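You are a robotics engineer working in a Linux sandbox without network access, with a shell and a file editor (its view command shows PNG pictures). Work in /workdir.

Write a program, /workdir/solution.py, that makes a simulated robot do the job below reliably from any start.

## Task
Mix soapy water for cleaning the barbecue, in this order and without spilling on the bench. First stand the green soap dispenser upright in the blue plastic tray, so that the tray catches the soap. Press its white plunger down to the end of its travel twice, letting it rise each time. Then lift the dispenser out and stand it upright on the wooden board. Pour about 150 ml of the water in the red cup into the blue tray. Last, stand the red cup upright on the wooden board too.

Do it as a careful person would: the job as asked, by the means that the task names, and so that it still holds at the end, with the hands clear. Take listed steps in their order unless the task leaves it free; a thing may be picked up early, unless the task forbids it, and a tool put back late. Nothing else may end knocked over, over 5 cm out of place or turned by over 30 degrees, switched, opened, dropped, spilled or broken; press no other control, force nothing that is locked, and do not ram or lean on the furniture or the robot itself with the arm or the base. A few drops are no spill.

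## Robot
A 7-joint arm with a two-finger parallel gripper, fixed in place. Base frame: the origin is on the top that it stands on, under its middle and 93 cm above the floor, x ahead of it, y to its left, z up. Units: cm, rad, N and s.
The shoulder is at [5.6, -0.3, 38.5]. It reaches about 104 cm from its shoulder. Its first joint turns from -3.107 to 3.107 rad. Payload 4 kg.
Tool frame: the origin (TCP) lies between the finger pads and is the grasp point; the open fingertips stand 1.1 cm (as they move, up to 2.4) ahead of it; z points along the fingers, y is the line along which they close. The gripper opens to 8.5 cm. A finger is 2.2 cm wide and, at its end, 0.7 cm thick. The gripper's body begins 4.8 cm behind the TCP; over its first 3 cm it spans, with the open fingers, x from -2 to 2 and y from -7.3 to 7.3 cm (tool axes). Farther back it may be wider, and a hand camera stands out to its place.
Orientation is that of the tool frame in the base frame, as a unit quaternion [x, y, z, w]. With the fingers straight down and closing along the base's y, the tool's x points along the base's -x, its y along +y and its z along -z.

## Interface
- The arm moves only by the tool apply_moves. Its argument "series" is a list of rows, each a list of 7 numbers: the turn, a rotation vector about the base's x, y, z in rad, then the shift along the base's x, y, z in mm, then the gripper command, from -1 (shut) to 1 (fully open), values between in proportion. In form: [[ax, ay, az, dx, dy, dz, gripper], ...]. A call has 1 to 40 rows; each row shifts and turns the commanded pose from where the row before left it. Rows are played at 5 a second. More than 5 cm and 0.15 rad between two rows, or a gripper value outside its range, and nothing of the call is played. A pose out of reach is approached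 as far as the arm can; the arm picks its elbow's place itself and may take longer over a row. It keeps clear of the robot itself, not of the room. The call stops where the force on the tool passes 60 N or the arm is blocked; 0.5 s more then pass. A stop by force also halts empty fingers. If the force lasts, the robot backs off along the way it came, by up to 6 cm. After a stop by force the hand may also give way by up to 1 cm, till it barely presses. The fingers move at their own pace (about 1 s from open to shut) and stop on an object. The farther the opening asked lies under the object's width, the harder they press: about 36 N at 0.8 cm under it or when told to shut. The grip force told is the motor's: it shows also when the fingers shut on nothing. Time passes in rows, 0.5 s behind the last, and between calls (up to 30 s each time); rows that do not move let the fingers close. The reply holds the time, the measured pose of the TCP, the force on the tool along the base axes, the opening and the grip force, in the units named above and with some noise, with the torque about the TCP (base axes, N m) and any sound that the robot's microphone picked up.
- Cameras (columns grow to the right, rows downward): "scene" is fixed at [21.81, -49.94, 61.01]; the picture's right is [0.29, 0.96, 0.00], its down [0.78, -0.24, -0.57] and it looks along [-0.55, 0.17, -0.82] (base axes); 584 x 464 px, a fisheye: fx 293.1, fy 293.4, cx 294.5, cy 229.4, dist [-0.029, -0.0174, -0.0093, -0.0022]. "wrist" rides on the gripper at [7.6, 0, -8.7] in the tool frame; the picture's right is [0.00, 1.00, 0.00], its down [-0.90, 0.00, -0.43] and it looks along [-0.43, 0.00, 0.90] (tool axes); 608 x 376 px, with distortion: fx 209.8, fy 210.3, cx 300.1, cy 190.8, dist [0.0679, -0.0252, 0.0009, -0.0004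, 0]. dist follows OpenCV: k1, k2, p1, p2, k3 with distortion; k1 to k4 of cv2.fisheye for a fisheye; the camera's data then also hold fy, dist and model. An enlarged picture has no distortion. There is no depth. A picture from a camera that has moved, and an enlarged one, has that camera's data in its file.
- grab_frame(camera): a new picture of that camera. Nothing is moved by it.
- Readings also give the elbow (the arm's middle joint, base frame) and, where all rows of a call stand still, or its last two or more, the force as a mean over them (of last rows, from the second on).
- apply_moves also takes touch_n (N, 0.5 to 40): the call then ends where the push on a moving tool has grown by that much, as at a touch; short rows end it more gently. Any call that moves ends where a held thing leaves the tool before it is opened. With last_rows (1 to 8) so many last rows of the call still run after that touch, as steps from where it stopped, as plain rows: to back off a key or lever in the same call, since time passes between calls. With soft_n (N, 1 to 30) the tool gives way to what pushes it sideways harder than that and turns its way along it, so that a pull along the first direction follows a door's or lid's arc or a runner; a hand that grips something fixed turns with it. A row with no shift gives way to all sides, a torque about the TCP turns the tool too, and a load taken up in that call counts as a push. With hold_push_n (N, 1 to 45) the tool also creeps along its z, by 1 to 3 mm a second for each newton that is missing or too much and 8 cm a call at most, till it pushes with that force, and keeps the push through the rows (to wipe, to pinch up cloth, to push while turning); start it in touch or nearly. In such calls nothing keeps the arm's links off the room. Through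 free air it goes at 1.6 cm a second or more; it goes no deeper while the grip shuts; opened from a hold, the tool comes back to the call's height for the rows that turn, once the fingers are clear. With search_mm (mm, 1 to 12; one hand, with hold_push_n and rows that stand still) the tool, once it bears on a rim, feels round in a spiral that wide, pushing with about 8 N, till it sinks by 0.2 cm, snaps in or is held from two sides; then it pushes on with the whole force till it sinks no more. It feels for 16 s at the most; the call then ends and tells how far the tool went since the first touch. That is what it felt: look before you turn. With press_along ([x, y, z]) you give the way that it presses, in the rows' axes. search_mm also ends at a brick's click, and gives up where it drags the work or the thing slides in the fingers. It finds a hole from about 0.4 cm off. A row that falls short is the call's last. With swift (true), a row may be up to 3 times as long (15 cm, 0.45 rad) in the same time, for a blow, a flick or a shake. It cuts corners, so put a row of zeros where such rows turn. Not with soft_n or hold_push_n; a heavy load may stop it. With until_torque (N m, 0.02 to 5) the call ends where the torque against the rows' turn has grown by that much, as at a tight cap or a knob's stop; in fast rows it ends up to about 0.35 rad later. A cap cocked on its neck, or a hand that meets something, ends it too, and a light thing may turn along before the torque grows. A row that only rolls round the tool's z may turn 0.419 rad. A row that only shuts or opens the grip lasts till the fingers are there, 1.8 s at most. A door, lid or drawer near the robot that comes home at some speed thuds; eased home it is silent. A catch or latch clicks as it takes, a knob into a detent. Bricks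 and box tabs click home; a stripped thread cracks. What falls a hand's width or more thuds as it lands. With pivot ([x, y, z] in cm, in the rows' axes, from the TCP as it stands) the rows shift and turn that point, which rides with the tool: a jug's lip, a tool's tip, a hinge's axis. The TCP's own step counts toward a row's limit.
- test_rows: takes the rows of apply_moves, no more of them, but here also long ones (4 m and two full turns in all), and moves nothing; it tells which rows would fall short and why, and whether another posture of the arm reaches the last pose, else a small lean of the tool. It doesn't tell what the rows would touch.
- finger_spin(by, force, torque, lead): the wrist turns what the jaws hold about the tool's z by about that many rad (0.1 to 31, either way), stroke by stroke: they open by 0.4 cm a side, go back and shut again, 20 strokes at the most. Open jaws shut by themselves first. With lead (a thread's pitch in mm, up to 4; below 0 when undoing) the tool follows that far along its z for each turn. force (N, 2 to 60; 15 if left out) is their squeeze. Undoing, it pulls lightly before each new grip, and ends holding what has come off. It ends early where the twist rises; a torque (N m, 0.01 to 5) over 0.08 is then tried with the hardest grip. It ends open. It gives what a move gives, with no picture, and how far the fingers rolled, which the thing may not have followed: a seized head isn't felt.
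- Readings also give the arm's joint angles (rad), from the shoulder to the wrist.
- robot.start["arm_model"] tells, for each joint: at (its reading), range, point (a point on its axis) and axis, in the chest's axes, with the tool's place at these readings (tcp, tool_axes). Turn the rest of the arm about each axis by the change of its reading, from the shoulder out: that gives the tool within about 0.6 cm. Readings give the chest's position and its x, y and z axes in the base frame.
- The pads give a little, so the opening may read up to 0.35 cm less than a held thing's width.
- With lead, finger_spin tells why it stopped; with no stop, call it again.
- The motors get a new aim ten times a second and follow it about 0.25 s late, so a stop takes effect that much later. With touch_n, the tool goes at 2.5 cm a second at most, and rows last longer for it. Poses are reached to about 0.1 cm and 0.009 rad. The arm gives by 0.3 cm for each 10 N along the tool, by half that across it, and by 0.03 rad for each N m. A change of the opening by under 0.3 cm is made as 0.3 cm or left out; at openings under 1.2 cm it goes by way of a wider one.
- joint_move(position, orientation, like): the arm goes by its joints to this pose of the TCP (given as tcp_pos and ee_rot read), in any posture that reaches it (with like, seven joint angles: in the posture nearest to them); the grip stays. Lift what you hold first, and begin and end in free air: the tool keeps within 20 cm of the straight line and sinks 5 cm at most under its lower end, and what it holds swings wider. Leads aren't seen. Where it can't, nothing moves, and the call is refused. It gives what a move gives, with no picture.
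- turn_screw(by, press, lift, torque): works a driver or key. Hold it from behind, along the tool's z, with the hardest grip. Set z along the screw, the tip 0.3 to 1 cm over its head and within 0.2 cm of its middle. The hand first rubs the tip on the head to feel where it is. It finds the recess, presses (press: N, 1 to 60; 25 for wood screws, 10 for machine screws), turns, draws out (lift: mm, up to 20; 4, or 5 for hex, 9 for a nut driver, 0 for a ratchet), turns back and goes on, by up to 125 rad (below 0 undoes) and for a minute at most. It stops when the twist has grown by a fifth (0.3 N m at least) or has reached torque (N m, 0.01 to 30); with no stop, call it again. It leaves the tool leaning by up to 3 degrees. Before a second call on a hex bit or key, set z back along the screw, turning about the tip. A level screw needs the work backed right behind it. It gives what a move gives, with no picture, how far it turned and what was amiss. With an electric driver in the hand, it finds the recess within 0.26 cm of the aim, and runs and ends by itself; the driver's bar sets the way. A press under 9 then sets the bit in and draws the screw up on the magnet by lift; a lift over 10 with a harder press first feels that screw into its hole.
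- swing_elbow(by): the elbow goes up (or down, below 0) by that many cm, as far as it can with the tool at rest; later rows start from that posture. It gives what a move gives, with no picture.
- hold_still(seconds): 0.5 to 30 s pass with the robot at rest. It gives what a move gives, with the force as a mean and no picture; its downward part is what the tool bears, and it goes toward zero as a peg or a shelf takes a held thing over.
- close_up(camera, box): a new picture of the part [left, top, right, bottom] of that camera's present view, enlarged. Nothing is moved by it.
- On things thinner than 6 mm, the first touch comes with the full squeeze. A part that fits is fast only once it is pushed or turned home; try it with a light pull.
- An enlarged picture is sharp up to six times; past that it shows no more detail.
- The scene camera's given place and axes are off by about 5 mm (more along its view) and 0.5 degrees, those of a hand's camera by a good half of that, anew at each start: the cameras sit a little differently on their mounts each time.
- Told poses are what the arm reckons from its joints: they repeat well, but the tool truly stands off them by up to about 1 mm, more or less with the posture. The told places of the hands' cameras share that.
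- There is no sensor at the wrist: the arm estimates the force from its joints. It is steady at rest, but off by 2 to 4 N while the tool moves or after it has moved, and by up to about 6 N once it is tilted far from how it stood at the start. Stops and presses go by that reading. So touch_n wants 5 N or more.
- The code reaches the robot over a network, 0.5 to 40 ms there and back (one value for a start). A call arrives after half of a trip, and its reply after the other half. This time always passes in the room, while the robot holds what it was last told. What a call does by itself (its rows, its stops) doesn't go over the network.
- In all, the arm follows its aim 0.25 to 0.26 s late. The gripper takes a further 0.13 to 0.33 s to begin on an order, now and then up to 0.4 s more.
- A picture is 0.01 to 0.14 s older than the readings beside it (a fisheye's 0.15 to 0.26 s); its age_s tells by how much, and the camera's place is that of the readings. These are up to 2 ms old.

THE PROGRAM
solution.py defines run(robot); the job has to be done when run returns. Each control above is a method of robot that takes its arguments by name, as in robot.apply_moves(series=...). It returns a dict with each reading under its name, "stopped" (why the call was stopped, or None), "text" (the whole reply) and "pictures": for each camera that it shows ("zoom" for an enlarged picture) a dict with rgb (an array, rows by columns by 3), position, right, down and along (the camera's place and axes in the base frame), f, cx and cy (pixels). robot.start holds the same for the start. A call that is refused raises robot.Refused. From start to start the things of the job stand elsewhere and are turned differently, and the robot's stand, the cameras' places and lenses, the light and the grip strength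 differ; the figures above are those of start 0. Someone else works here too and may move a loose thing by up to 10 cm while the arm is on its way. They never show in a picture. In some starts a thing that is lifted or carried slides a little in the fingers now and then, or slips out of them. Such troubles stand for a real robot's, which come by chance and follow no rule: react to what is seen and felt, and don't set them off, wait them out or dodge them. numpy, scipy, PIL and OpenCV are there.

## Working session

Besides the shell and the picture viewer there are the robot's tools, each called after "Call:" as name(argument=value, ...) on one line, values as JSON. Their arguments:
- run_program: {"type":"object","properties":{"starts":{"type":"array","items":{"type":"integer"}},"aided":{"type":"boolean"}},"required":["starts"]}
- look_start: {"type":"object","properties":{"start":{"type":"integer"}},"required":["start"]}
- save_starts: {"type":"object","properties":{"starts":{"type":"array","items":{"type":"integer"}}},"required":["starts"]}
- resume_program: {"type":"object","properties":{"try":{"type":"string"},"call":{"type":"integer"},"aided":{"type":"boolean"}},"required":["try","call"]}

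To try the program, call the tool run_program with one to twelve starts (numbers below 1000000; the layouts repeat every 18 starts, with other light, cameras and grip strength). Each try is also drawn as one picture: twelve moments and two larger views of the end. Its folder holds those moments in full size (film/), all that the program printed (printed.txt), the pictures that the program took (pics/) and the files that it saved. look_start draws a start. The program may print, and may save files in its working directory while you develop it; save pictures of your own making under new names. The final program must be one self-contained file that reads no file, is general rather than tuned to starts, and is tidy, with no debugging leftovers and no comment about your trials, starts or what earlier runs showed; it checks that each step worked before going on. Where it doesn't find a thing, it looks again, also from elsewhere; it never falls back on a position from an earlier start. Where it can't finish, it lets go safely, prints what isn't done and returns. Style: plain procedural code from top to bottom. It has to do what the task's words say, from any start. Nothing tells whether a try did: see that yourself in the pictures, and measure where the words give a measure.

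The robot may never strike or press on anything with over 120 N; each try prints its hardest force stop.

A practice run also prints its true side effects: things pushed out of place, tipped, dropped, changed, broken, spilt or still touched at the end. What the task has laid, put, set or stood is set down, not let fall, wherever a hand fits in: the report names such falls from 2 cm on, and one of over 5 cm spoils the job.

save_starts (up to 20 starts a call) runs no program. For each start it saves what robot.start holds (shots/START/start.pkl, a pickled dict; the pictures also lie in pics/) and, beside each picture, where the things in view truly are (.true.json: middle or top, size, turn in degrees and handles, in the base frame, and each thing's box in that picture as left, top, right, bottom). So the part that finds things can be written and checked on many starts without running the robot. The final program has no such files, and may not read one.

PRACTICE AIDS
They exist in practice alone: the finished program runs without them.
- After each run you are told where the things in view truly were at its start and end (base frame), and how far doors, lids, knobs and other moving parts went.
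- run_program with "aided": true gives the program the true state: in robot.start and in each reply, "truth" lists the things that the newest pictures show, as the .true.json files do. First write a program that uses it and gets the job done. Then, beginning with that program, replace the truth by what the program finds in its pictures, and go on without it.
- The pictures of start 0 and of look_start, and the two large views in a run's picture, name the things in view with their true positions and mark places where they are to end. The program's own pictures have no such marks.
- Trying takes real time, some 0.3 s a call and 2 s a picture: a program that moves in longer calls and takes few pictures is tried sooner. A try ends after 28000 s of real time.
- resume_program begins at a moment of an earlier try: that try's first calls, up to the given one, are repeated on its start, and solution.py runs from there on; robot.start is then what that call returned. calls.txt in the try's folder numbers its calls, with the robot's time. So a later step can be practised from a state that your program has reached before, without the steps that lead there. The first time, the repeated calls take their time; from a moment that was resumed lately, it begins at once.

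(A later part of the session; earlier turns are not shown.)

```bash
cd /workdir && for d in runs/025_*; do echo "== $d"; grep -E "DROP|toppled|set_upright|STOPPED|Trace|Error" $d/debug.txt | sed -E "s/ \[\] ->//; s/  +/ /g; s/ w .*//; s/; the commanded.*//" | cut -c1-170 | head -9; done
```

```text
== runs/025_start10
 toppled [40.18 -2.13 6.3 ] [-0.03 0.05 1. ] q0.61 3.4s true [40.2, -1.7, 6.6] 0 pump [40.9, -0.7, 16.5]
[ 78 118.7s] set_upright None
[105 168.8s] DROP kind 2
 toppled [34.14 10.17 4.2 ] [-0.89 -0.45 0.01] q0.70 3.5s true [33.6, 9.9, 3.8] 90 pump [25.3, 4.5, 3.2]
Stopped: found no way to the toppled dispenser. Not done: stand the dispenser in the tray; press its plunger twice; stand the dispenser on the board; pour the water into 
== runs/025_start12
[ 37 57.7s] DROP kind 2
 toppled [77.13 12.73 4.78] [-0.67 0.71 0.22] q0.52 3.5s true [76.9, 12.9, 4.7] 81 pump [71.3, 21.0, 6.1]
 toppled [86.92 5.03 5.94] [-0.09 -0.01 1. ] q0.59 3.4s true [86.7, 4.8, 6.6] 0 pump [87.5, 3.8, 16.5]
[ 99 158.4s] set_upright None
== runs/025_start14
 STOPPED 52 joint_move the held thing left the tool
[ 52 82.4s] DROP kind 3
 toppled [ 29.7 -12.87 6.37] [-0.07 -0.06 1. ] q0.60 3.5s true [29.6, -13.3, 6.6] 0 pump [28.8, -14.2, 16.5]
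[ 74 116.3s] set_upright None
== runs/025_start16
[ 45 77.0s] DROP kind 2
 toppled [ 62.29 -29.01 4. ] [ 0.83 0.54 -0.09] q0.62 3.3s true [62.6, -28.8, 3.7] 90 pump [71.5, -24.3, 3.9]
 toppled [ 62.19 -29.18 3.93] [ 0.83 0.56 -0.05] q0.66 3.3s true [62.6, -28.8, 3.7] 90 pump [71.5, -24.3, 3.8]
 toppled [34.58 3.46 6.05] [-0. -0.05 1. ] q0.69 3.1s true [34.7, 3.4, 6.6] 0 pump [35.8, 3.8, 16.5]
[147 253.2s] set_upright None
== runs/025_start17
[ 41 66.3s] DROP kind 2
 toppled [50.05 -6.85 3.46] [-0.66 -0.75 -0.02] q0.70 3.5s true [49.9, -7.1, 3.8] 90 pump [42.5, -13.7, 3.5]
 toppled [ 50.76 -16.12 5.73] [0.01 0.06 1. ] q0.75 3.4s true [51.0, -16.0, 6.6] 0 pump [49.8, -15.5, 16.5]
[114 189.0s] set_upright None
 toppled [ 58.52 -18.97 5.51] [-0.02 -0. 1. ] q0.52 3.1s true [58.8, -18.8, 6.6] 0 pump [57.6, -18.3, 16.5]
[138 222.4s] set_upright None
 STOPPED 164 joint_move the held thing left the tool
 toppled [ 63.84 -17.81 5.87] [0. 0.03 1. ] q0.60 3.0s true [64.2, -17.8, 6.6] 0 pump [63.0, -17.6, 16.5]
[181 294.9s] set_upright None
== runs/025_start4
 STOPPED 31 joint_move the held thing left the tool
[ 31 51.4s] DROP kind 3
 toppled [31.08 22.75 5.98] [-0.01 0.02 1. ] q0.62 3.3s true [31.1, 22.7, 6.6] 0 pump [30.3, 21.7, 16.5]
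[ 53 85.4s] set_upright None
 STOPPED 81 joint_move the held thing left the tool
 toppled [42.99 35.71 5.91] [-0.07 0.01 1. ] q0.65 3.2s true [42.7, 35.6, 6.6] 0 pump [42.8, 34.4, 16.5]
[ 92 146.3s] set_upright None
 toppled [42.97 35.78 6.16] [-0.07 -0.01 1. ] q0.54 3.2s true [42.8, 35.7, 6.6] 0 pump [43.0, 34.5, 16.5]
[136 217.6s] set_upright None
== runs/025_start8
[ 34 54.6s] DROP kind 2
 toppled [38.21 16.32 5.94] [-0.02 -0.04 1. ] q0.59 3.4s true [38.2, 16.1, 6.6] 0 pump [39.5, 16.1, 16.5]
[ 57 92.6s] set_upright None
== runs/025_start9
[ 42 66.8s] DROP kind 2
 toppled [ 5.72 34.94 3.64] [-0.94 -0.34 0.04] q0.63 3.5s true [5.8, 34.9, 3.8] 90 pump [-4.0, 33.2, 3.2]
 toppled [-0.07 30.88 5.73] [ 0.11 -0.05 0.99] q0.49 3.4s true [0.4, 30.9, 6.6] 0 pump [-0.7, 31.6, 16.5]
[113 180.3s] set_upright None
```

```bash
cd /workdir && cat build.sh && wc -l parts/* && cat parts/10_head.py parts/20_kin.py
```

```text
#!/bin/bash
cd /workdir; cat parts/*.py "$@" > solution.py; python -c "import ast;ast.parse(open('solution.py').read())"; wc -l solution.py
   84 parts/10_head.py
  265 parts/20_kin.py
  260 parts/30_see.py
  267 parts/40_move.py
  280 parts/50_task.py
  100 parts/55_upright.py
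  106 parts/60_pour.py
   29 parts/90_run.py
 1391 total
"""Mix soapy water: dispenser into the tray, two pumps, dispenser onto the board,
150 ml from the cup into the tray, cup onto the board.  Units: cm, rad, N, ml.

The state of the work is kept in one dict, `job`.  The place of a thing is
[x, y, z of its foot, turn]; the dispenser's turn is the direction of its spout.
"""
import cv2
import numpy as np
from scipy.spatial.distance import cdist
from scipy.spatial.transform import Rotation

UP = np.array([0.0, 0.0, 1.0])
AROUND = np.array([(np.cos(a), np.sin(a), 0.0) for a in np.radians(np.arange(3.75, 360, 7.5))])
POUR_ML = 150.0

# Shapes, as slices: height, half length, half width, radius of the corners.
SHAPES = {
    "bench": [(0.0, 82.5, 25.0, 0.5)],
    "board": [(0.0, 18.0, 12.5, 1.0), (2.2, 18.0, 12.5, 1.0)],
    "tray": [(0.0, 9.7, 6.6, 1.5), (5.05, 10.8, 7.8, 1.9), (5.8, 10.8, 7.8, 1.9)],
    "dispenser": [(0.0, 3.6, 3.6, 3.6), (0.6, 3.7, 3.7, 3.7), (9.9, 3.7, 3.7, 3.7), (12.3, 1.8, 1.8, 1.8)],
    "cup": [(0.0, 2.8, 2.8, 2.8), (10.0, 3.7, 3.7, 3.7)],
    "bottle": [(8.5, 3.4, 2.3, 2.3), (11.0, 3.95, 2.3, 2.3), (13.5, 3.5, 2.2, 2.2), (19.0, 1.3, 1.3, 1.3)],
}
# Near its foot a glossy thing takes on the colour of what it stands on; between these heights it does not.
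CLEAR_HEIGHTS = {"tray": (4.5, 7.0), "dispenser": (4.0, 11.6), "cup": (3.0, 11.0), "bottle": (9.2, 18.7)}
TURN_STEPS = {"bench": 1.5, "board": 6, "tray": 6, "bottle": 30}  # degrees between the turns that are tried
PLUNGER_TOP, PLUNGER_TRAVEL = 17.6, 1.3
SPOUT_LENGTH, SPOUT_HEIGHT = 8.3, 16.8
BALANCE = 6.0  # the height of the dispenser's middle
CUP_HEIGHT, CUP_MOUTH = 10.0, 3.56
CUP_INSIDE = ([0.4, CUP_HEIGHT], [2.71, CUP_MOUTH])  # heights and radii
OVER_THE_LIP = 12.0  # ml that stand higher than the lip when the flow stops
MOST_TILT = 1.45

# What the arm keeps clear of, as upright blocks: offset along the turn, half length, half width, radius, height.
BLOCKS = {
    "bench": [(0.0, 82.5, 25.0, 0.5, 0.3)],
    "unknown": [(0.0, 82.5, 25.0, 0.5, 23.5)],
    "board": [(0.0, 18.0, 12.5, 1.0, 2.5)],
    "tray": [(0.0, 11.1, 8.1, 1.9, 5.9)],
    "dispenser": [(0.0, 4.4, 4.4, 4.4, 12.0), (3.5, 5.8, 2.2, 2.2, 18.2)],
    "cup": [(0.0, 4.3, 4.3, 4.3, 10.5)],
    "bottle": [(0.0, 5.0, 5.0, 5.0, 23.5)],
}
# The robot's own plate, column and mast, and the blind spot behind the mast:
# x, y, turn, half length, half width, radius, height.
STAND = [(0.0, 4.5, 0.0, 11.5, 17.5, 1.0, 10.5), (6.0, 0.0, 0.0, 7.0, 7.0, 7.0, 45.0),
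         (-6.5, 17.0, 0.0, 4.0, 4.0, 4.0, 95.0), (-17.0, 12.0, 0.0, 7.0, 9.0, 6.0, 23.5)]
# The hand as balls in the tool frame: x, y, z, radius.
HAND = np.array([(0, 4.6, 0, 1.2), (0, -4.6, 0, 1.2), (0, 5.2, -3, 1.7), (0, -5.2, -3, 1.7), (0, 5.2, -6.3, 2.2),
                 (0, -5.2, -6.3, 2.2), (0, 0, -11.5, 4.1), (0, 0, -15.5, 4.2), (0, 0, -20, 4.4), (0, 0, -25.5, 4.6),
                 (8.1, 0, -10, 2.0), (5.3, 0, -11.5, 1.2), (6, 2.6, -15.6, 2.3), (6, -2.6, -15.6, 2.3),
                 (-4, 0, -10.2, 2.6)])
PAD = ([-0.98, 0.98], [4.25, 5.03], [-2.5, 1.04])  # an open finger's end, as bounds in x, y and z
FINGERTIP = np.array([-1.1, 0.0, 2.3])  # the lower edge of the shut fingers' ends
# A carried thing as balls in its own frame.
LOADS = {
    "dispenser": [(2, 0, 2, 2.4), (-2, 0, 2, 2.4), (0, 2, 2, 2.4), (0, -2, 2, 2.4), (0, 0, 7.5, 4.3), (0, 0, 12.5, 2.4),
                  (0, 0, 16.4, 2.0), (2.8, 0, 16.7, 1.3), (5.2, 0, 16.7, 1.3), (7.6, 0, 16.3, 1.5)],
    "cup": [(0, 0, 2.5, 3.6), (0, 0, 8.5, 4.2)],
}
# Joint angles between which straight moves keep the arm's posture.
EASY_LOW = np.array([-2.85, -2.0, -2.7, 0.17, -2.7, -1.85, -2.7])
EASY_HIGH = np.array([2.15, 2.0, 2.7, 2.35, 2.7, 1.85, 2.7])
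WEIGHTS = {None: 0.0, "dispenser": 5.5, "cup": 2.8}
MOST_TORQUE = 34.3  # N m that the shoulder lifts
BLOCKED = 50.0  # the cost from which a posture or a path is not used

CAMERA = np.array([7.6, 0.0, -8.7])  # the hand camera in the tool frame
CAMERA_ALONG, CAMERA_DOWN = np.array([-0.43, 0.0, 0.9]), np.array([-0.9, 0.0, -0.43])
# The least quality of fit at which a thing counts as seen.
SEEN = {"tray": 0.55, "board": 0.2, "dispenser": 0.38, "cup": 0.48, "bottle": 0.3}

HEADINGS = np.radians(np.arange(0, 360, 10.0))
GRIP_DIPS = {"dispenser": np.radians([17.0, 22.0, 27.0, 33.0]), "cup": np.radians([16.0, 23.0, 30.0, 38.0])}
GRIP_HEIGHT = {"dispenser": 7.6, "cup": 7.2}
GRIP_WIDTH = {"dispenser": 7.45, "cup": 7.05}
LEAST_WIDTH = {"dispenser": 6.9, "cup": 5.8}  # at a smaller opening the thing is no longer in the fingers
GRIP_SHORT = 0.3  # the TCP stays this far short of a thing's axis
STAND_OFF = 12.0
# For each support: the height at which things stand on it, and how far they are lifted to clear it.
SUPPORTS = {"tray": (0.4, 8.5), "board": (2.2, 4.5), "bench": (0.0, 5.5)}
OPEN, SHUT = 1.0, -1.0


# ---------------------------------------------------------------- geometry

def spin(axis, angle):
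    """Rotation matrices about one unit axis."""
    cross = np.cross(np.eye(3), axis)
    angle = np.asarray(angle, float)[..., None, None]
    return np.eye(3) + np.sin(angle) * cross + (1 - np.cos(angle)) * (cross @ cross)


def level(heading):
    """Level unit vectors."""
    return np.stack([np.cos(heading), np.sin(heading), np.zeros_like(heading)], -1)


def facing(heading, dip):
    """Tool axes: the fingers point along the heading and dip below level, the camera is on top."""
    return spin(UP, heading) @ spin([0, 1, 0], dip) @ np.array([[0.0, 0, 1], [0, -1, 0], [1, 0, 0]])


def wrapped(angle):
    return (angle + np.pi) % (2 * np.pi) - np.pi


def ramp(x, low, high):
    return np.clip((x - low) / (high - low), 0, 1)


def combinations(*values):
    """Every combination of the given values, as one flat array for each."""
    return [grid.ravel() for grid in np.meshgrid(*values, indexing="ij")]


def local(place, points):
    """Points in the frame of a thing."""
    return (points - place[:3]) @ spin(UP, place[3])


def outside(x, y, length, width, radius):
    """Signed distance from a rounded rectangle with the given half sides."""
    x, y = np.abs(x) - length + radius, np.abs(y) - width + radius
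    return np.hypot(np.maximum(x, 0), np.maximum(y, 0)) + np.minimum(np.maximum(x, y), 0) - radius


# ---------------------------------------------------------------- the arm's joints

def arm_model(start):
    model, chest = start["arm_model"], np.array(start["chest position"])
    axis = np.array(model["axis"], float)
    tool = Rotation.from_matrix(np.array(model["tool_axes"]).T).as_matrix()
    return {"at": np.array(model["at"]), "range": np.array(model["range"]), "point": model["point"] + chest,
            "axis": axis / np.linalg.norm(axis, axis=1, keepdims=True), "tcp": model["tcp"] + chest, "tool": tool}


def chain(arm, q):
    """The joints' points and axes, the TCP and the tool axes for arrays of joint angles."""
    turn, shift = np.tile(np.eye(3), q.shape[:-1] + (1, 1)), np.zeros(q.shape[:-1] + (3,))
    points, axes = [], []
    for i in range(7):
        points.append(turn @ arm["point"][i] + shift)
        axes.append(turn @ arm["axis"][i])
        turn = turn @ spin(arm["axis"][i], q[..., i] - arm["at"][i])
        shift = points[i] - turn @ arm["point"][i]
    return np.stack(points, -2), np.stack(axes, -2), turn @ arm["tcp"] + shift, turn @ arm["tool"]


def least_motion(effects, miss):
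    """The smallest joint motion that makes up a miss, from each joint's effect on it."""
    square = effects.swapaxes(-1, -2) @ effects + 1e-5 * np.eye(miss.shape[-1])
    return (effects @ np.linalg.solve(square, miss[..., None]))[..., 0]


def follow(arm, q, tcp, tool, rounds):
    """Joint angles after a short straight move to a pose, and whether the pose is reached."""
    for _ in range(rounds):
        points, axes, at, held = chain(arm, q)
        miss = np.concatenate([(tcp - at) / 100, np.cross(held, tool, axis=-2).sum(-1) / 2], -1)
        effects = np.concatenate([np.cross(axes, at[..., None, :] - points) / 100, axes], -1)
        q = q + np.clip(least_motion(effects, miss), -0.4, 0.4)
    return q, np.abs(miss).max(-1) < 0.003


def postures(arm, tcp, tool):
    """Rough joint angles for each pose, with the elbow swung to either side and the wrist bent either way."""
    shoulder, elbow, wrist = arm["point"][1::2]
    upper, fore, hand = (np.linalg.norm(v) for v in (elbow - shoulder, wrist - elbow, arm["tcp"] - wrist))
    q3, side = combinations([-1.3, -0.9, -0.45, 0, 0.45, 0.9, 1.3], [-1, 1])
    x, y, z = (tcp - hand * tool[:, :, 2] - (arm["point"][0] * [1, 1, 0] + shoulder * UP)).T[:, :, None]
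    q4 = np.arccos(np.clip((x * x + y * y + z * z - upper ** 2 - fore ** 2) / (2 * upper * fore), -1, 0.995))
    a, b, c = fore * np.sin(q4) * np.cos(q3), -fore * np.sin(q4) * np.sin(q3), upper + fore * np.cos(q4)
    q2 = np.arccos(np.clip(z / np.hypot(a, c), -1, 1)) - np.arctan2(a, c)
    q1 = wrapped(np.arctan2(y, x) - np.arctan2(b, a * np.cos(q2) + c * np.sin(q2)))
    forearm = spin(UP, q1) @ spin([0, 1, 0], q2) @ spin(UP, -q3) @ spin([0, 1, 0], q4)
    rest = forearm.swapaxes(-1, -2) @ tool[:, None] * [-1, -1, 1]
    q5 = -np.arctan2(side * rest[..., 1, 2], side * rest[..., 0, 2])
    q6 = side * np.arccos(np.clip(rest[..., 2, 2], -1, 1))
    q7 = -np.arctan2(side * rest[..., 2, 1], -side * rest[..., 2, 0])
    return np.stack(np.broadcast_arrays(q1, q2, q3, q4, q5, q6, q7), -1)


def kept_upright(arm, q, up, height):
    """The nearest joint angles at which the tool-frame vector `up` points up and the TCP is at a height."""
    for _ in range(5):
        points, axes, tcp, tool = chain(arm, q)
        effects = np.append(axes[..., :2], np.cross(axes, tcp[..., None, :] - points)[..., 2:] / 50, -1)
        miss = np.append(np.cross(tool @ up, UP)[..., :2], (height - tcp[..., 2:]) / 50, -1)
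        q = q + np.clip(least_motion(effects, miss), -0.5, 0.5)
    return q


def shoulder_torque(arm, q, name):
    """The torque on the shoulder from the weight of the arm and of a thing in the hand."""
    points, axes, tcp, _ = chain(arm, q)
    masses = ((18.2, points[..., 3, :]), (20.1, points[..., 5, :]), (10.5 + WEIGHTS[name], tcp))
    levers = sum(weight * (place - points[..., 1, :]) for weight, place in masses)
    return np.abs(np.cross(levers, axes[..., 1, :])[..., 2]) / 100


# ---------------------------------------------------------------- keeping clear

def arm_balls(job, q):
    """Centres and radii of balls round the upper arm (the first five), forearm, hand and load."""
    points, axes, tcp, tool = chain(job["arm"], q)
    shoulder, elbow, wrist = points[..., 1, :], points[..., 3, :], points[..., 5, :]
    links = [shoulder + s * (elbow - shoulder) for s in (0.35, 0.55, 0.75)]
    links += [elbow + s * axes[..., 3, :] for s in (-3.2, 3.2)]
    links += [elbow + s * (wrist - elbow) for s in (0.25, 0.5, 0.75)]
    links += [wrist + s * axes[..., 5, :] for s in (-2.6, 2.6)]
    hand, held = HAND, job["held"]
    if held:
        load = np.array(LOADS[held["name"]])
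        hand = np.vstack([HAND, np.column_stack([held["foot"] + load[:, :3] @ held["axes"].T, load[:, 3]])])
    centres = np.concatenate([np.stack(links, -2), tcp[..., None, :] + hand[:, :3] @ tool.swapaxes(-1, -2)], -2)
    return centres, np.concatenate([[5.0] * 5, [4.6] * 3, [4.4] * 2, hand[:, 3]])


def crowding(job, q, handled=None):
    """Costs of how near the arm comes to each thing but the handled one, to its own stand and to the room."""
    centres, radii = arm_balls(dict(job, held=None) if handled else job, q)
    x, y, z = np.moveaxis(centres.astype(np.float32), -1, 0)
    radii = radii.astype(np.float32)
    blocks = [(*(place[:2] + offset * level(place[3])[:2]), place[3], length, width, radius, place[2] + height)
              for name, place in job["things"].items() if name != handled
              for offset, length, width, radius, height in BLOCKS[name]]
    gaps = []
    for number, block in enumerate(STAND + blocks):
        bx, by, turn, length, width, radius, top = map(float, block)
        cos, sin = float(np.cos(turn)), float(np.sin(turn))
        side = outside((x - bx) * cos + (y - by) * sin, (y - by) * cos - (x - bx) * sin, length, width, radius)
        gap = outside(np.maximum(side, -20) + 20, np.maximum(z - top, -20) + 20, 20, 20, 0) - radii
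        gaps.append(gap[..., 5 if number < 2 else 0:].min(-1))
    apart = np.linalg.norm(centres[..., :3, None, :] - centres[..., None, 10:, :], axis=-1)
    gaps.append((apart - radii[10:]).min((-1, -2)) - 5.5)
    # Furniture stands at the bench's ends and corners, and nets hang above its edge away from the robot.
    bench = job["things"]["bench"]
    along, across, _ = np.moveaxis(local(bench, centres), -1, 0)
    robot_across = local(bench, job["arm"]["point"][0])[1]
    outward = np.abs(across) if abs(robot_across) < 5 else -np.sign(robot_across) * across
    for room in (82.0 - np.abs(along), 93.0 - z, outside(outward - 22.5, z - 167, 4.5, 100, 2),
                 outside(np.hypot(np.abs(along) - 85, outward - 52), np.maximum(z, 0), 24, 30, 10)):
        gaps.append((room - radii).min(-1))
    gaps = np.stack(gaps, -1)
    overhang = ramp((np.abs(across) + radii).max(-1, keepdims=True), 28, 60)
    return np.append(ramp(gaps, 5, 0) ** 2 + BLOCKED * (gaps < 0) - 10 * np.minimum(gaps, 0), overhang, -1)


def strain(job, q, name):
    """Cost of bearing a thing so far out that the shoulder can hardly lift it."""
    over = shoulder_torque(job["arm"], q, name) - MOST_TORQUE
    return ramp(over, -3, 0) ** 2 + 8 * np.maximum(over, 0)


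def awkwardness(q):
    """Cost of joints near their ends and of a swung elbow."""
    room = np.minimum(q - EASY_LOW, EASY_HIGH - q)
    return (ramp(room, 0.35, 0) ** 2 + BLOCKED * (room < 0)).sum(-1) + 0.3 * np.abs(q[..., 2])


def sorted_ways(ways, count):
    order = np.argsort(ways["cost"])[:min(count, np.sum(ways["cost"] < BLOCKED))]
    return {key: values[order] for key, values in ways.items()}


def stances(job, tcp, tool, extra, handled=None, **labels):
    """Ways to run tracks of poses (track, step, ...) by straight moves, the cheapest first.

    Each way has its cost, its joint angles at the first pose, and its track's poses and labels.
    """
    tool = np.broadcast_to(tool, tcp.shape[:2] + (3, 3))
    borne = job["held"]["name"] if job["held"] else handled
    rough = postures(job["arm"], tcp[:, 0], tool[:, 0])
    usable = ((rough > EASY_LOW - 0.15) & (rough < EASY_HIGH + 0.15)).all(-1) & (extra < BLOCKED)[:, None]
    track, kind = np.nonzero(usable)
    first = q = rough[track, kind]
    cost = np.zeros(len(q))
    for step in range(tcp.shape[1]):
        before = q
        q, reached = follow(job["arm"], q, tcp[track, step], tool[track, step], 4 if step == 0 else 3)
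        first, jump = (q, 0.0) if step == 0 else (first, np.abs(q - before).max(-1))
        cost = np.maximum(cost, awkwardness(q) + crowding(job, q, handled).sum(-1) + strain(job, q, borne)
                          + 2 * ramp(jump, 0.3, 0.6))
        keep = reached & (cost < BLOCKED) & (jump < 0.6)
        track, first, q, cost = track[keep], first[keep], q[keep], cost[keep]
    ways = {key: values[track] for key, values in dict(labels, tcp=tcp, tool=tool).items()}
    return sorted_ways(dict(ways, cost=cost + extra[track], q=first), 4000)


def chained(ways, later):
    """Ways made dearer by the cheapest later way with the same grip, and by the joints' motion to it."""
    ways = sorted_ways(ways, 1200)
    onward = later["cost"] + 0.6 * cdist(ways["q"], later["q"])
    for key in {"dip", "turn"} & set(ways) & set(later):
        onward += BLOCKED * (ways[key][:, None] != later[key])
    return sorted_ways(dict(ways, cost=ways["cost"] + onward.min(1, initial=BLOCKED)), 1200)


def unsafe_to_carry(job, tcp):
    """Cost of holding a thing high, or elsewhere than over the free bench."""
    edge = outside(*np.moveaxis(local(job["things"]["bench"], tcp), -1, 0)[:2], *SHAPES["bench"][0][1:])
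    plate = outside(tcp[..., 0] - STAND[0][0], tcp[..., 1] - STAND[0][1], *STAND[0][3:6])
    return 3 * ramp(edge, -7, 3) ** 2 + 2 * ramp(plate, 7, 0) ** 2 + 4 * ramp(tcp[..., 2], 13, 33)


def judged_paths(job, goals, bends):
    """Joint-space paths from the present posture to goals, their faults and their costs.

    `bends` holds waves for the seven joints and for the height of a load, which stays upright.
    """
    arm, held, steps = job["arm"], job["held"], np.linspace(0, 1, 33)[:, None]
    waves = np.sin(np.pi * steps * [1, 2, 3]) @ bends
    paths = job["q"] + steps * (goals[:, None] - job["q"]) + waves[..., :7]
    if held:
        rise = chain(arm, goals)[2][:, None, 2:] - job["tcp"][2]
        paths = kept_upright(arm, paths, held["axes"][:, 2], job["tcp"][2] + steps * rise + 12 * waves[..., 7:])
    paths[:, 0], paths[:, -1] = job["q"], goals
    near = np.append(crowding(job, paths), strain(job, paths, held and held["name"])[..., None], -1)
    if held:
        _, _, tcp, tool = chain(arm, paths)
        leaning = BLOCKED * ramp(np.linalg.norm(tool @ held["axes"][:, 2] - UP, axis=-1), 0.06, 0.12)
        near = np.append(near, np.stack([unsafe_to_carry(job, tcp), leaning], -1), -1)
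    # Nearness that the path begins or ends with is no fault of the path, as long as it fades.
    near = np.maximum(near - near[:, :1] * ramp(steps, 0.5, 0.1) - near[:, -1:] * ramp(steps, 0.5, 0.9), 0).sum(-1)
    beyond = np.maximum(arm["range"][:, 0] + 0.04 - paths, paths - arm["range"][:, 1] + 0.04)[:, 2:]
    hops = np.linalg.norm(np.diff(paths, axis=1), axis=-1)
    faults = near.max(1) + 4 * near.mean(1) + (BLOCKED * (beyond > 0) + 50 * np.maximum(beyond, 0)).max((1, 2))
    faults += BLOCKED * ramp(hops.max(1), 0.4, 0.6)
    return paths, faults, faults + (0.6 if held else 0.3) * hops.sum(1)


def route(job, goal):
    """The best path to a goal that a search among bent paths finds, and its faults."""
    mean, spread = np.zeros((3, 8)), np.outer([0.45, 0.2, 0.1], np.ones(8))
    best, best_faults, best_cost = None, np.inf, np.inf
    for attempt in range(14):
        bends = mean + spread * job["dice"].standard_normal((110, 3, 8)) if attempt else mean[None]
        paths, faults, cost = judged_paths(job, goal[None], bends)
        order = np.argsort(cost)
        if cost[order[0]] < best_cost:
            best, best_faults, best_cost = paths[order[0]], faults[order[0]], cost[order[0]]
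        if best_faults < 0.3 and attempt not in (1, 2, 3):
            break
        if attempt:
            mean, spread = bends[order[:12]].mean(0), 0.5 * spread + 0.6 * bends[order[:12]].std(0)
    return best, best_faults
```

```bash
cd /workdir && cat parts/30_see.py
```

```text
# ---------------------------------------------------------------- pictures

def project(view, points):
    """Pixel places of points, and whether they lie in the picture."""
    offset = points - view["position"]
    x, y, z = offset @ view["right"], offset @ view["down"], offset @ view["along"]
    k = view.get("dist", np.zeros(4))
    if view.get("model") == "fisheye":
        radius = np.hypot(x, y) + 1e-9
        angle = np.arctan2(radius, z)
        scale = angle * np.polyval([*k[3::-1], 1], angle ** 2) / radius
        x, y, inside = x * scale, y * scale, angle < 1.03
    else:
        x, y = x / np.maximum(z, 0.1), y / np.maximum(z, 0.1)
        square = x * x + y * y
        scale, inside = 1 + k[0] * square + k[1] * square ** 2, (z > 0.5) & (square < 3)
        x, y = (x * scale + 2 * k[2] * x * y + k[3] * (square + 2 * x * x),
                y * scale + 2 * k[3] * x * y + k[2] * (square + 2 * y * y))
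    u, v = view["cx"] + view["f"] * x, view["cy"] + view.get("fy", view["f"]) * y
    rows, columns = view["rgb"].shape[:2]
    return u, v, inside & (u > 0) & (u < columns - 1) & (v > 0) & (v < rows - 1)


def in_sight(view, points):
    """Whether points lie in the picture with no part of the robot before them."""
    rays = points - view["position"]
    length = np.linalg.norm(rays, axis=-1, keepdims=True)
    centres, radii = view["balls"]
    centres = centres - view["position"]
    along = rays / length @ centres.T
    hidden = (along > 0) & (along < length) & ((centres ** 2).sum(1) - along ** 2 < radii ** 2)
    return project(view, points)[2] & ~hidden.any(-1)


def likeness(view, name):
    """How well each pixel's colour fits a thing, from 0 to 1."""
    if name not in view["maps"]:
        smooth = cv2.GaussianBlur(view["rgb"].astype(np.float32) / 255, (0, 0), 0.6)
        hue, colour, light = cv2.split(cv2.cvtColor(smooth, cv2.COLOR_RGB2HSV))
        hue = np.where(hue > 300, hue - 360, hue)
        if name == "tray":
            fit = ramp(np.abs(hue - 232), 40, 25) * ramp(colour, 0.2, 0.5)
        elif name in ("cup", "bottle"):
            fit = ramp(np.abs(hue + 5), 34, 20) * ramp(colour, 0.15, 0.45)
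        elif name == "dispenser":
            fit = ramp(np.abs(hue - 132), 68, 36) * ramp(colour, 0.1, 0.22) * ramp(light, 0.2, 0.32)
        elif name == "board":
            fit = ramp(hue + 68 * colour, 84, 62) * ramp(hue, 14, 22) * ramp(colour, 0.18, 0.28)
        elif name == "bench":
            fit = ramp(np.abs(hue - 48), 22, 14) * ramp(colour, 0.26, 0.4) - 0.6 * ramp(colour, 0.28, 0.18)
            fit = fit * ramp(light, 0.2, 0.35)
        elif name == "water":
            fit = (smooth[..., 1] + smooth[..., 2]) / (2 * smooth[..., 0] + 0.01)
        elif name == "white":
            fit = ramp(colour, 0.35, 0.1) * ramp(light, 0.25, 0.45)
        else:
            fit = -np.log(light + 0.05) / 2
        view["maps"][name] = fit.astype(np.float32)
    return view["maps"][name]


def sampled(view, image, points):
    """An image's values at the places of a two-dimensional array of points."""
    u, v, _ = project(view, points)
    return cv2.remap(image, u.astype(np.float32), v.astype(np.float32), cv2.INTER_LINEAR, None, cv2.BORDER_REPLICATE)


# ---------------------------------------------------------------- finding things

def guesses(views, name, centre, reach, foot, count):
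    """Likely places of a thing within reach of a centre, from the pictures laid flat at its heights."""
    step = 2.0 if name == "bench" else 1.0
    _, length, width, _ = np.max(SHAPES[name], axis=0)
    margin = np.ceil((np.hypot(length, width) + 3) / step)
    cells = step * np.arange(-margin - reach // step, margin + reach // step + 1)
    x, y = np.meshgrid(centre[0] + cells, centre[1] + cells)
    layers = []
    for height, *slab in (SHAPES[name] if name in CLEAR_HEIGHTS else SHAPES[name][-1:]):
        points = np.stack([x, y, np.full_like(x, foot + height)], -1)
        seen = [in_sight(view, points) for view in views]
        total = sum(sampled(view, likeness(view, name), points) * mask for view, mask in zip(views, seen))
        layers.append(((total / (sum(seen) + 0.3)).astype(np.float32), slab))
    u, v = np.meshgrid(*[step * np.arange(-margin, margin + 1)] * 2)
    turns = np.radians(np.arange(0, 180, TURN_STEPS.get(name, 180)))
    scores = np.zeros((len(turns),) + x.shape, np.float32)
    for i, turn in enumerate(turns):
        for layer, slab in layers:
            distance = outside(u * np.cos(turn) + v * np.sin(turn), v * np.cos(turn) - u * np.sin(turn), *slab)
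            inner, band = ramp(distance, step / 2, -step / 2), ramp(np.abs(distance - 1.5 * step), 1.5 * step, step / 2)
            kernel = inner / inner.sum() - (0.3 if name == "bench" else 0.8) * band / band.sum()
            scores[i] += cv2.filter2D(layer, -1, kernel.astype(np.float32))
    best = np.where(np.hypot(x - centre[0], y - centre[1]) <= reach, scores.max(0), -9)
    places = []
    for _ in range(count):
        cell = np.unravel_index(best.argmax(), best.shape)
        places.append(np.array([x[cell], y[cell], foot, turns[scores[:, cell[0], cell[1]].argmax()]]))
        best[np.hypot(x - x[cell], y - y[cell]) < 4] = -9
    return places


def hull_outline(view, body):
    """Points on a convex body's outline as a camera sees it, and the outward directions across the line of sight."""
    rays = body - view["position"]
    middle = (rays / np.linalg.norm(rays, axis=1, keepdims=True)).mean(0)
    plane = np.linalg.svd(middle[None])[2][1:]
    hull = cv2.convexHull((100 * rays @ plane.T / (rays @ middle)[:, None]).astype(np.float32), returnPoints=False)
    ring = rays[np.append(hull, hull[0])]
    ends = np.append(0, np.cumsum(np.linalg.norm(np.cross(ring[1:], ring[:-1]), axis=1)))
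    marks = np.linspace(0, ends[-1], 110, endpoint=False)
    points = np.stack([np.interp(marks, ends, column) for column in ring.T], -1)
    normals = np.cross(points, np.diff(ring, axis=0)[np.searchsorted(ends, marks, "right") - 1])
    normals *= -np.sign(normals @ middle)[:, None] / np.linalg.norm(normals, axis=1, keepdims=True)
    return points + view["position"], normals


def corners(name, place):
    """Points round the slices of a thing."""
    slices = [AROUND * radius + np.sign(AROUND) * [length - radius, width - radius, 0] + height * UP
              for height, length, width, radius in SHAPES[name]]
    return np.vstack(slices) @ spin(UP, place[3]).T + place[:3]


def outline(view, name, place):
    """The part of a thing's outline that shows its own colour."""
    points, normals = hull_outline(view, corners(name, place))
    low, high = CLEAR_HEIGHTS.get(name, (-1, 99))
    clear = (points[:, 2] > place[2] + low) & (points[:, 2] < place[2] + high)
    return points[clear], normals[clear]


def blank_cup(view, place):
    """Keep the cup from being taken for the washing-up bottle, which is as red."""
    points, normals = hull_outline(view, corners("cup", place))
    u, v, inside = project(view, points + 0.7 * normals)
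    if inside.sum() > 2:
        ring = cv2.convexHull(np.column_stack([u, v])[inside].astype(np.int32))
        cv2.fillConvexPoly(likeness(view, "bottle"), ring, 0.0)


def edges_across(view, image, points, normals, step):
    """How sharply an image falls outward at 41 places across each outline point; 1 is a full step."""
    profiles = sampled(view, image, points[:, None] + step * np.arange(-20, 21)[:, None] * normals[:, None])
    taps = np.arange(-7, 8) * np.exp(-np.arange(-7, 8) ** 2 / 12.5)
    return cv2.filter2D(profiles, -1, -(taps / taps[8:].sum())[None], borderType=cv2.BORDER_REPLICATE)


def best_motion(edges, effects):
    """The motion, in steps, that lays an outline on the strongest edges, and their mean strength.

    `effects` tells how far each kind of motion shifts each point outward.
    """
    motions = np.array(combinations(*[np.linspace(-5, 5, 15)] * effects.shape[1]))
    at = np.clip(20 + effects @ motions, 0, 39.99)
    whole, rows = at.astype(int), np.arange(len(edges))[:, None]
    score = (edges[rows, whole] * (1 - at % 1) + edges[rows, whole + 1] * (at % 1)).mean(0)
    best = np.argmax(score - 0.0003 * (motions ** 2).sum(0))
    return motions[:, best], score[best]


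def fitted(view, name, place):
    """A thing's place refined by its outline in one picture, the fit's quality and the share of the outline seen.

    The share is that of the outline's hold on the place, in the direction in which most of it is hidden.
    """
    _, length, width, _ = np.max(SHAPES[name], axis=0)
    quality, share = 0.0, 0.0
    for step in (0.3, 0.15, 0.06):
        points, normals = outline(view, name, place)
        seen = in_sight(view, points + 0.5 * normals) & in_sight(view, points - 0.5 * normals)
        if seen.sum() < 0.2 * len(seen) + 3:
            return place, 0.0, 0.0
        effects = normals[:, :2]
        if length != width:
            effects = np.column_stack([effects, (np.cross(UP, points - place[:3]) * normals).sum(1) / length])
        edges = edges_across(view, likeness(view, name), points[seen], normals[seen], step)
        motion, score = best_motion(edges, effects[seen])
        place = place + step * np.array([*motion[:2], 0, motion[2:].sum() / length])
        if step == 0.15:
            quality, share = score, np.linalg.svd(np.linalg.qr(effects)[0][seen])[1][-1] ** 2
    return place, quality, share


def located(views, name, centre, reach, foot=0.0, allowed=None):
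    """The place of a thing near a centre that the pictures agree on best, and its quality."""
    best, best_quality = None, 0.0
    for guess in guesses(views, name, centre, reach, foot, 5):
        if allowed is not None and not allowed(guess):
            continue
        places, qualities, shares = map(np.array, zip(*[fitted(view, name, guess) for view in views]))
        nearness = np.array([30 / np.linalg.norm(view["position"] - guess[:3]) for view in views])
        quality = (qualities * shares * nearness).sum() / ((shares * nearness).sum() + 0.03)
        if quality > best_quality:
            weights = (np.maximum(qualities, 0) * shares) ** 2 * nearness ** 3 + 1e-9
            best, best_quality = weights @ places / weights.sum(), quality
    return best, best_quality


def held_foot(view, name, foot, axes):
    """The foot of a held thing by where a picture shows its rim or shoulder, and the fit's quality."""
    qualities = []
    for step in (0.3, 0.12, 0.03):
        points, normals = hull_outline(view, foot + corners(name, np.zeros(4)) @ axes.T)
        upper = ((points - foot) @ axes[:, 2] > 8.9) & project(view, points + 0.3 * normals)[2]
        if upper.sum() < 10:
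            return foot, 0.0
        edges = edges_across(view, likeness(view, name), points[upper], normals[upper], step)
        motion, quality = best_motion(edges, normals[upper])
        foot = foot + step * motion
        qualities.append(quality)
    return foot, np.mean(qualities)


def spout_turn(views, place):
    """The direction of the dispenser's spout, and by how much it stands out from all others."""
    turns = np.radians(np.arange(0, 360, 2.0))
    line = place[:3] + SPOUT_HEIGHT * UP + np.linspace(2.5, SPOUT_LENGTH - 0.5, 14)[:, None] * level(turns)[:, None]
    score, total = 0.0, 0.05
    for view in views:
        own = fitted(view, "dispenser", place)
        points = line + own[0][:3] - place[:3]
        aside = np.cross(points - view["position"], level(turns)[:, None])
        aside *= 1.0 / np.linalg.norm(aside, axis=-1, keepdims=True)
        left, middle, right = (sampled(view, likeness(view, "white"), points + s * aside) for s in (-1, 0, 1))
        sight = view["position"] - place[:3] - SPOUT_HEIGHT * UP
        weight = own[1] * max(sight[2], 0) * 30 / (sight @ sight)
        ridge = middle - np.maximum(left, right) + 0.3 * (middle - (left + right) / 2) + 0.2 * middle
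        score, total = score + weight * (ridge * in_sight(view, points)).mean(1), total + weight
    best = np.argmax(score)
    others = np.abs(wrapped(turns - turns[best])) > 0.35
    return turns[best], (score[best] - score[others].max()) / total


def camera_shift(view):
    """How far the hand camera sits from its told place, in the tool frame, by where it shows the open fingertips."""
    shift = np.zeros(3)
    for step in (0.12, 0.08, 0.05, 0.02):
        pads = [np.transpose(combinations(*PAD)) * [1, side, 1] - shift for side in (-1, 1)]
        outlines = [hull_outline(view, view["tcp"] + pad @ view["tool"].T) for pad in pads]
        points, normals = map(np.vstack, zip(*outlines))
        x, _, z = ((points - view["tcp"]) @ view["tool"] + shift).T
        free = z > np.where(x > 0, 0.0, -1.5)
        edges = edges_across(view, likeness(view, "dark"), points[free], normals[free], step)
        shift = shift + step * best_motion(edges, -normals[free] @ view["tool"])[0]
    return shift


def as_view(job, picture, on_hand):
    """A picture with what is needed to read it: the arm's place and the parts of the robot that hide things."""
    centres, radii = arm_balls(job, job["q"])
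    posts = np.array([(x, y, z, radius - 1) for x, y, _, _, _, radius, top in STAND[1:3] for z in np.arange(9, top, 3)])
    centres, radii = np.vstack([centres, posts[:, :3]]), np.append(radii, posts[:, 3])
    view = dict(picture)
    view.update(maps={}, tcp=job["tcp"], tool=job["tool"])
    if on_hand:
        view["position"] = view["position"] + view["tool"] @ job["camera_shift"]
    apart = np.linalg.norm(centres - view["position"], axis=1) > radii + 1
    view["balls"] = centres[apart], radii[apart]
    return view
```

```bash
cd /workdir && cat parts/40_move.py
```

```text
# ---------------------------------------------------------------- moving

def noted(job, reply):
    job.update(q=np.array(reply["joint angles"]), tcp=np.array(reply["tcp_pos"]), width=reply["width"],
               tool=Rotation.from_quat(reply["ee_rot"]).as_matrix(), force=np.array(reply["wrist_force"]))
    return reply


def slipped_out(job):
    return job["held"] is not None and job["width"] < LEAST_WIDTH[job["held"]["name"]]


def play(job, tcp, tool, **options):
    """Move through poses, one a row.  Returns why the arm stopped, or None."""
    turns = Rotation.from_matrix([job["tool"], *np.broadcast_to(tool, (len(tcp), 3, 3))])
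    shifts = 10 * np.diff(np.vstack([job["tcp"], tcp]), axis=0)
    rows = np.column_stack([(turns[1:] * turns[:-1].inv()).as_rotvec(), shifts, np.full(len(tcp), job["grip"])])
    for first in range(0, len(rows), 40):
        stopped = noted(job, job["robot"].apply_moves(series=rows[first:first + 40].tolist(), **options))["stopped"]
        if stopped:
            return stopped
    return None


def glide(job, tcp, tool, step=2.0, **options):
    """Move straight to a pose, by `step` cm a row at most."""
    turn = Rotation.from_matrix(tool @ job["tool"].T).as_rotvec()
    rows = int(max(np.linalg.norm(tcp - job["tcp"]) / step, np.linalg.norm(turn) / 0.08)) + 1
    shares = np.arange(1, rows + 1)[:, None] / rows
    tools = Rotation.from_rotvec(shares * turn).as_matrix() @ job["tool"]
    return play(job, job["tcp"] + shares * (tcp - job["tcp"]), tools, **options)


def set_grip(job, command):
    job["grip"] = command
    noted(job, job["robot"].apply_moves(series=[[0, 0, 0, 0, 0, 0, command]] * 4))


def wait(job, seconds):
    noted(job, job["robot"].hold_still(seconds=seconds))


def run_path(job, path):
    """Follow a joint-space path in short joint moves.  Returns whether the arm kept to it."""
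    _, _, tcp, tool = chain(job["arm"], path)
    most_turn, most_shift = (0.3, 9.0) if job["held"] else (0.45, np.inf)
    for i, q in enumerate(path[1:], 1):
        if (i + 1 < len(path) and np.abs(path[i + 1] - job["q"]).max() < most_turn
                and np.linalg.norm(tcp[i + 1] - job["tcp"]) < most_shift):
            continue
        try:
            reply = noted(job, job["robot"].joint_move(
                position=tcp[i].tolist(), orientation=Rotation.from_matrix(tool[i]).as_quat().tolist(), like=q.tolist()))
        except job["robot"].Refused:
            return False
        if reply["stopped"] or np.abs(job["q"] - q).max() > 0.35 or slipped_out(job):
            return False
    return True


def travel(job, ways):
    """Go to the first pose of the cheapest way that has a clear path.  Returns that way, or None."""
    cost, first = ways["cost"], ways["q"]
    for _ in range(6):
        if not len(cost) or slipped_out(job):
            break
        near = np.argsort(cost + (0.6 if job["held"] else 0.3) * np.linalg.norm(first - job["q"], axis=1))[:150]
        _, faults, direct = judged_paths(job, first[near], np.zeros((3, 8)))
        rating, found = cost[near] + direct - faults + np.minimum(faults, 1.5 + 0.01 * faults), []
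        while len(found) < 4 and not any(fault < 1.0 for _, fault, _, _ in found):
            best = near[rating.argmin()]
            path, fault = route(job, first[best])
            found.append((ways["cost"][best] + fault, fault, best, path))
            penalty = 1.5 * ramp(np.abs(first - first[best]).max(1), 1.5, 0.2)
            cost, rating = cost + penalty, rating + penalty[near]
        _, fault, best, path = min(found, key=lambda option: option[0])
        if fault < BLOCKED and run_path(job, path):
            return {key: values[best] for key, values in ways.items()}
    return None


# ---------------------------------------------------------------- looking

def picture(job, camera="wrist"):
    return as_view(job, job["robot"].grab_frame(camera=camera)["pictures"][camera], camera == "wrist")


def on_free_bench(job, name, place):
    """Whether a place lies on the bench and is not that of another standing thing."""
    others = [other for key, other in job["things"].items() if key in ("cup", "bottle", "dispenser") and key != name]
    clear = name in ("tray", "board") or all(np.linalg.norm(other[:2] - place[:2]) > 5.5 for other in others)
    return clear and outside(*local(job["things"]["bench"], place[:3])[:2], 85, 25.5, 0) < 0


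def support_at(job, place):
    """What a thing at this place stands on."""
    for name in ("tray", "board"):
        if outside(*local(job["things"][name], place[:3])[:2], *SHAPES[name][0][1:]) < 0:
            return name
    return "bench"


def found_near(job, view, name, old):
    """A thing's place in one picture, at or near an old place; the fit's quality and the share of the outline seen."""
    place, quality, share = fitted(view, name, old)
    if quality < SEEN[name] + 0.15:
        other, other_quality = located([view], name, old, 13, old[2], lambda p: on_free_bench(job, name, p))
        if other_quality > max(quality + 0.08, SEEN[name] + 0.05):
            return fitted(view, name, other)
    return place, quality, share


def update_things(job, view, wanted):
    """Note what one picture shows of the wanted thing, and of others that have clearly been moved.

    Returns how far the wanted thing is from its last known place, or None if it is not seen.
    """
    shift = None
    for name in SEEN:
        old = job["things"].get(name)
        if old is None or np.linalg.norm(view["position"] - old[:3]) > 90:
            continue
        place, quality, share = found_near(job, view, name, old)
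        if name in GRIP_WIDTH and place[2] != SUPPORTS[support_at(job, place)][0]:
            place = np.array([*place[:2], SUPPORTS[support_at(job, place)][0], place[3]])
            place, quality, share = fitted(view, name, place)
        moved = np.linalg.norm(place[:2] - old[:2])
        if name == wanted and quality >= SEEN[name] and share > 0.2:
            job["things"][name], shift = place, moved
        elif moved > 3 and quality >= 0.55 and share > 0.5:
            job["things"][name] = place
        if name == "dispenser":
            job["things"][name][3] = old[3]
        if name == "cup":
            blank_cup(view, job["things"][name])
    return shift


def look_at_load(job):
    """Note how far the held thing has slid in the fingers.  Returns the height of its foot."""
    held, job["view"] = job["held"], picture(job)
    foot, axes = job["tcp"] + job["tool"] @ held["foot"], job["tool"] @ held["axes"]
    fits = [held_foot(job["view"], held["name"], foot - slide * axes[:, 2], axes) for slide in (0.0, 2.2)]
    foot, _ = max(fits + [(foot, 0.28)], key=lambda fit: fit[1])
    held["foot"] = (foot - job["tcp"]) @ job["tool"]
    return foot[2]


def settled_look(job, name):
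    """Look until a thing is seen at rest.  Returns how far it is from where it was thought to be, or None."""
    before = job["things"][name].copy()
    for _ in range(6):
        job["view"] = picture(job)
        moved = update_things(job, job["view"], name)
        if moved is None:
            return None
        if moved < 0.5:
            return np.linalg.norm(job["things"][name][:2] - before[:2])
        wait(job, 0.6)
    return None


def go_and_see(job, target, distances, avoid=()):
    """Take the hand camera to a place from which it sees a point, away from the given camera places."""
    heading, dip, distance = combinations(HEADINGS, np.radians([35, 50, 65, 80]), distances)
    tool = facing(heading, dip)
    sight = tool @ (CAMERA_ALONG - 0.22 * CAMERA_DOWN)
    camera = target - distance[:, None] * sight
    line = target + np.linspace(0.1, 1, 10)[:, None, None] * (camera - target)
    extra = 1.5 * ramp(-sight[:, 2], 0.95, 0.5) + 0.02 * distance
    for x, y, _, length, width, radius, height in STAND:
        hidden = (outside(line[..., 0] - x, line[..., 1] - y, length, width, radius) < 1) & (line[..., 2] < height)
        extra = extra + 3 * hidden.any(0)
    for place in avoid:
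        extra = extra + 3 * ramp(np.linalg.norm(camera - place, axis=1), 25, 8)
    return travel(job, stances(job, (camera - tool @ CAMERA)[:, None], tool[:, None], extra)) is not None


def glimpse(job, name, later):
    """On the way to later poses, stop where the camera sees a thing past the load, and look at it."""
    place, view = job["things"][name], picture(job)
    height, length, width, _ = SHAPES[name][-1]
    rim = place[:3] + height * UP + np.clip(1.4 * AROUND, -1, 1) * [length, width, 0] @ spin(UP, place[3]).T
    heading, bearing, distance = combinations(HEADINGS, [-1.1, -0.75, 0.75, 1.1], [19.0, 26.0, 34.0])
    tcp = place[:3] + 14.0 * UP - distance[:, None] * level(heading + bearing)
    tool = facing(heading, job["held"]["dip"])
    share = in_sight(view, view["tcp"] + (rim - tcp[:, None]) @ tool @ view["tool"].T).mean(1)
    extra = unsafe_to_carry(job, tcp) + 0.02 * distance + 2 * ramp(share, 0.8, 0.5) + 10 * ramp(share, 0.5, 0.2)
    for _ in range(3):
        if travel(job, chained(stances(job, tcp[:, None], tool[:, None], extra), later)) is None:
            return False
        if settled_look(job, name) is not None:
            return True
        extra = extra + 3 * ramp(np.linalg.norm(tcp - job["tcp"], axis=1), 15, 5)
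    return False


def scene_shift(job, name, view):
    """How far the scene camera shows the tray or the board from where it showed it last, or None if it can't tell."""
    before = job["scene"].get(name)
    place, quality, share = found_near(job, view, name, job["things"][name] if before is None else before)
    if quality < SEEN[name] + 0.08 or share < 0.2:
        return None
    job["scene"][name] = place
    return None if before is None else np.linalg.norm(place[:2] - before[:2])


def survey(job, views):
    """Look along the bench with the hand camera, from above whatever stands on it, and find the things."""
    things = job["things"]
    things["bench"] = things["unknown"] = guesses(views, "bench", np.zeros(2), 76, 0.0, 1)[0]
    along, across, _ = local(things["bench"], job["arm"]["point"][0])
    stops = [(s, -0.7 * across * (s == along), 0) for s in along + np.array([-70, -35, 0, 35, 70]) if abs(s) < 78]
    hand_at = local(things["bench"], job["tcp"])[0]
    if abs(hand_at - stops[-1][0]) < abs(hand_at - stops[0][0]):
        stops.reverse()
    for repeat in range(2):
        for stop in stops[::-1] if repeat else stops:
            target = things["bench"][:3] + spin(UP, things["bench"][3]) @ stop
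            if go_and_see(job, target, [48.0, 56.0], [view["position"] for view in views[2:]] if repeat else []):
                views.append(picture(job))
                things["bench"] = things["unknown"] = guesses(views, "bench", things["bench"], 30, 0.0, 1)[0]
        find_things(job, views)
        missing = [name for name in ("tray", "board", "dispenser", "cup") if name not in things]
        if not missing:
            del things["unknown"]
            job["camera_shift"] = np.median([camera_shift(view) for view in views[1:]], axis=0)
            for name in ("tray", "board"):
                scene_shift(job, name, views[0])
            return
    raise RuntimeError("did not find the " + " and the ".join(missing))


def find_things(job, views):
    things = job["things"]
    for name in SEEN:
        things.pop(name, None)
    for name in SEEN:
        place, quality = located(views, name, things["bench"], 84, 0.0, lambda p: on_free_bench(job, name, p))
        if quality >= SEEN[name]:
            things[name] = place
            for view in views if name == "cup" else []:
                blank_cup(view, place)
    if "dispenser" in things:
        things["dispenser"][3], job["spout_clarity"] = spout_turn(views, things["dispenser"])


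def inspect(job, name):
    """Go and look at a thing, from elsewhere if it is not seen, and read the direction of the dispenser's spout."""
    tried, views = [], []
    for _ in range(4):
        target = job["things"][name][:3] + 0.7 * SHAPES[name][-1][0] * UP
        if not go_and_see(job, target, [34.0, 42.0], tried):
            break
        tried.append(job["tcp"] + job["tool"] @ CAMERA)
        moved = settled_look(job, name)
        if moved is None:
            continue
        if name != "dispenser":
            return True
        views = [job["view"]] + (views if moved < 1.5 else [])
        job["things"][name][3], job["spout_clarity"] = spout_turn(views, job["things"][name])
        if job["spout_clarity"] > 0.3:
            return True
    return False
```

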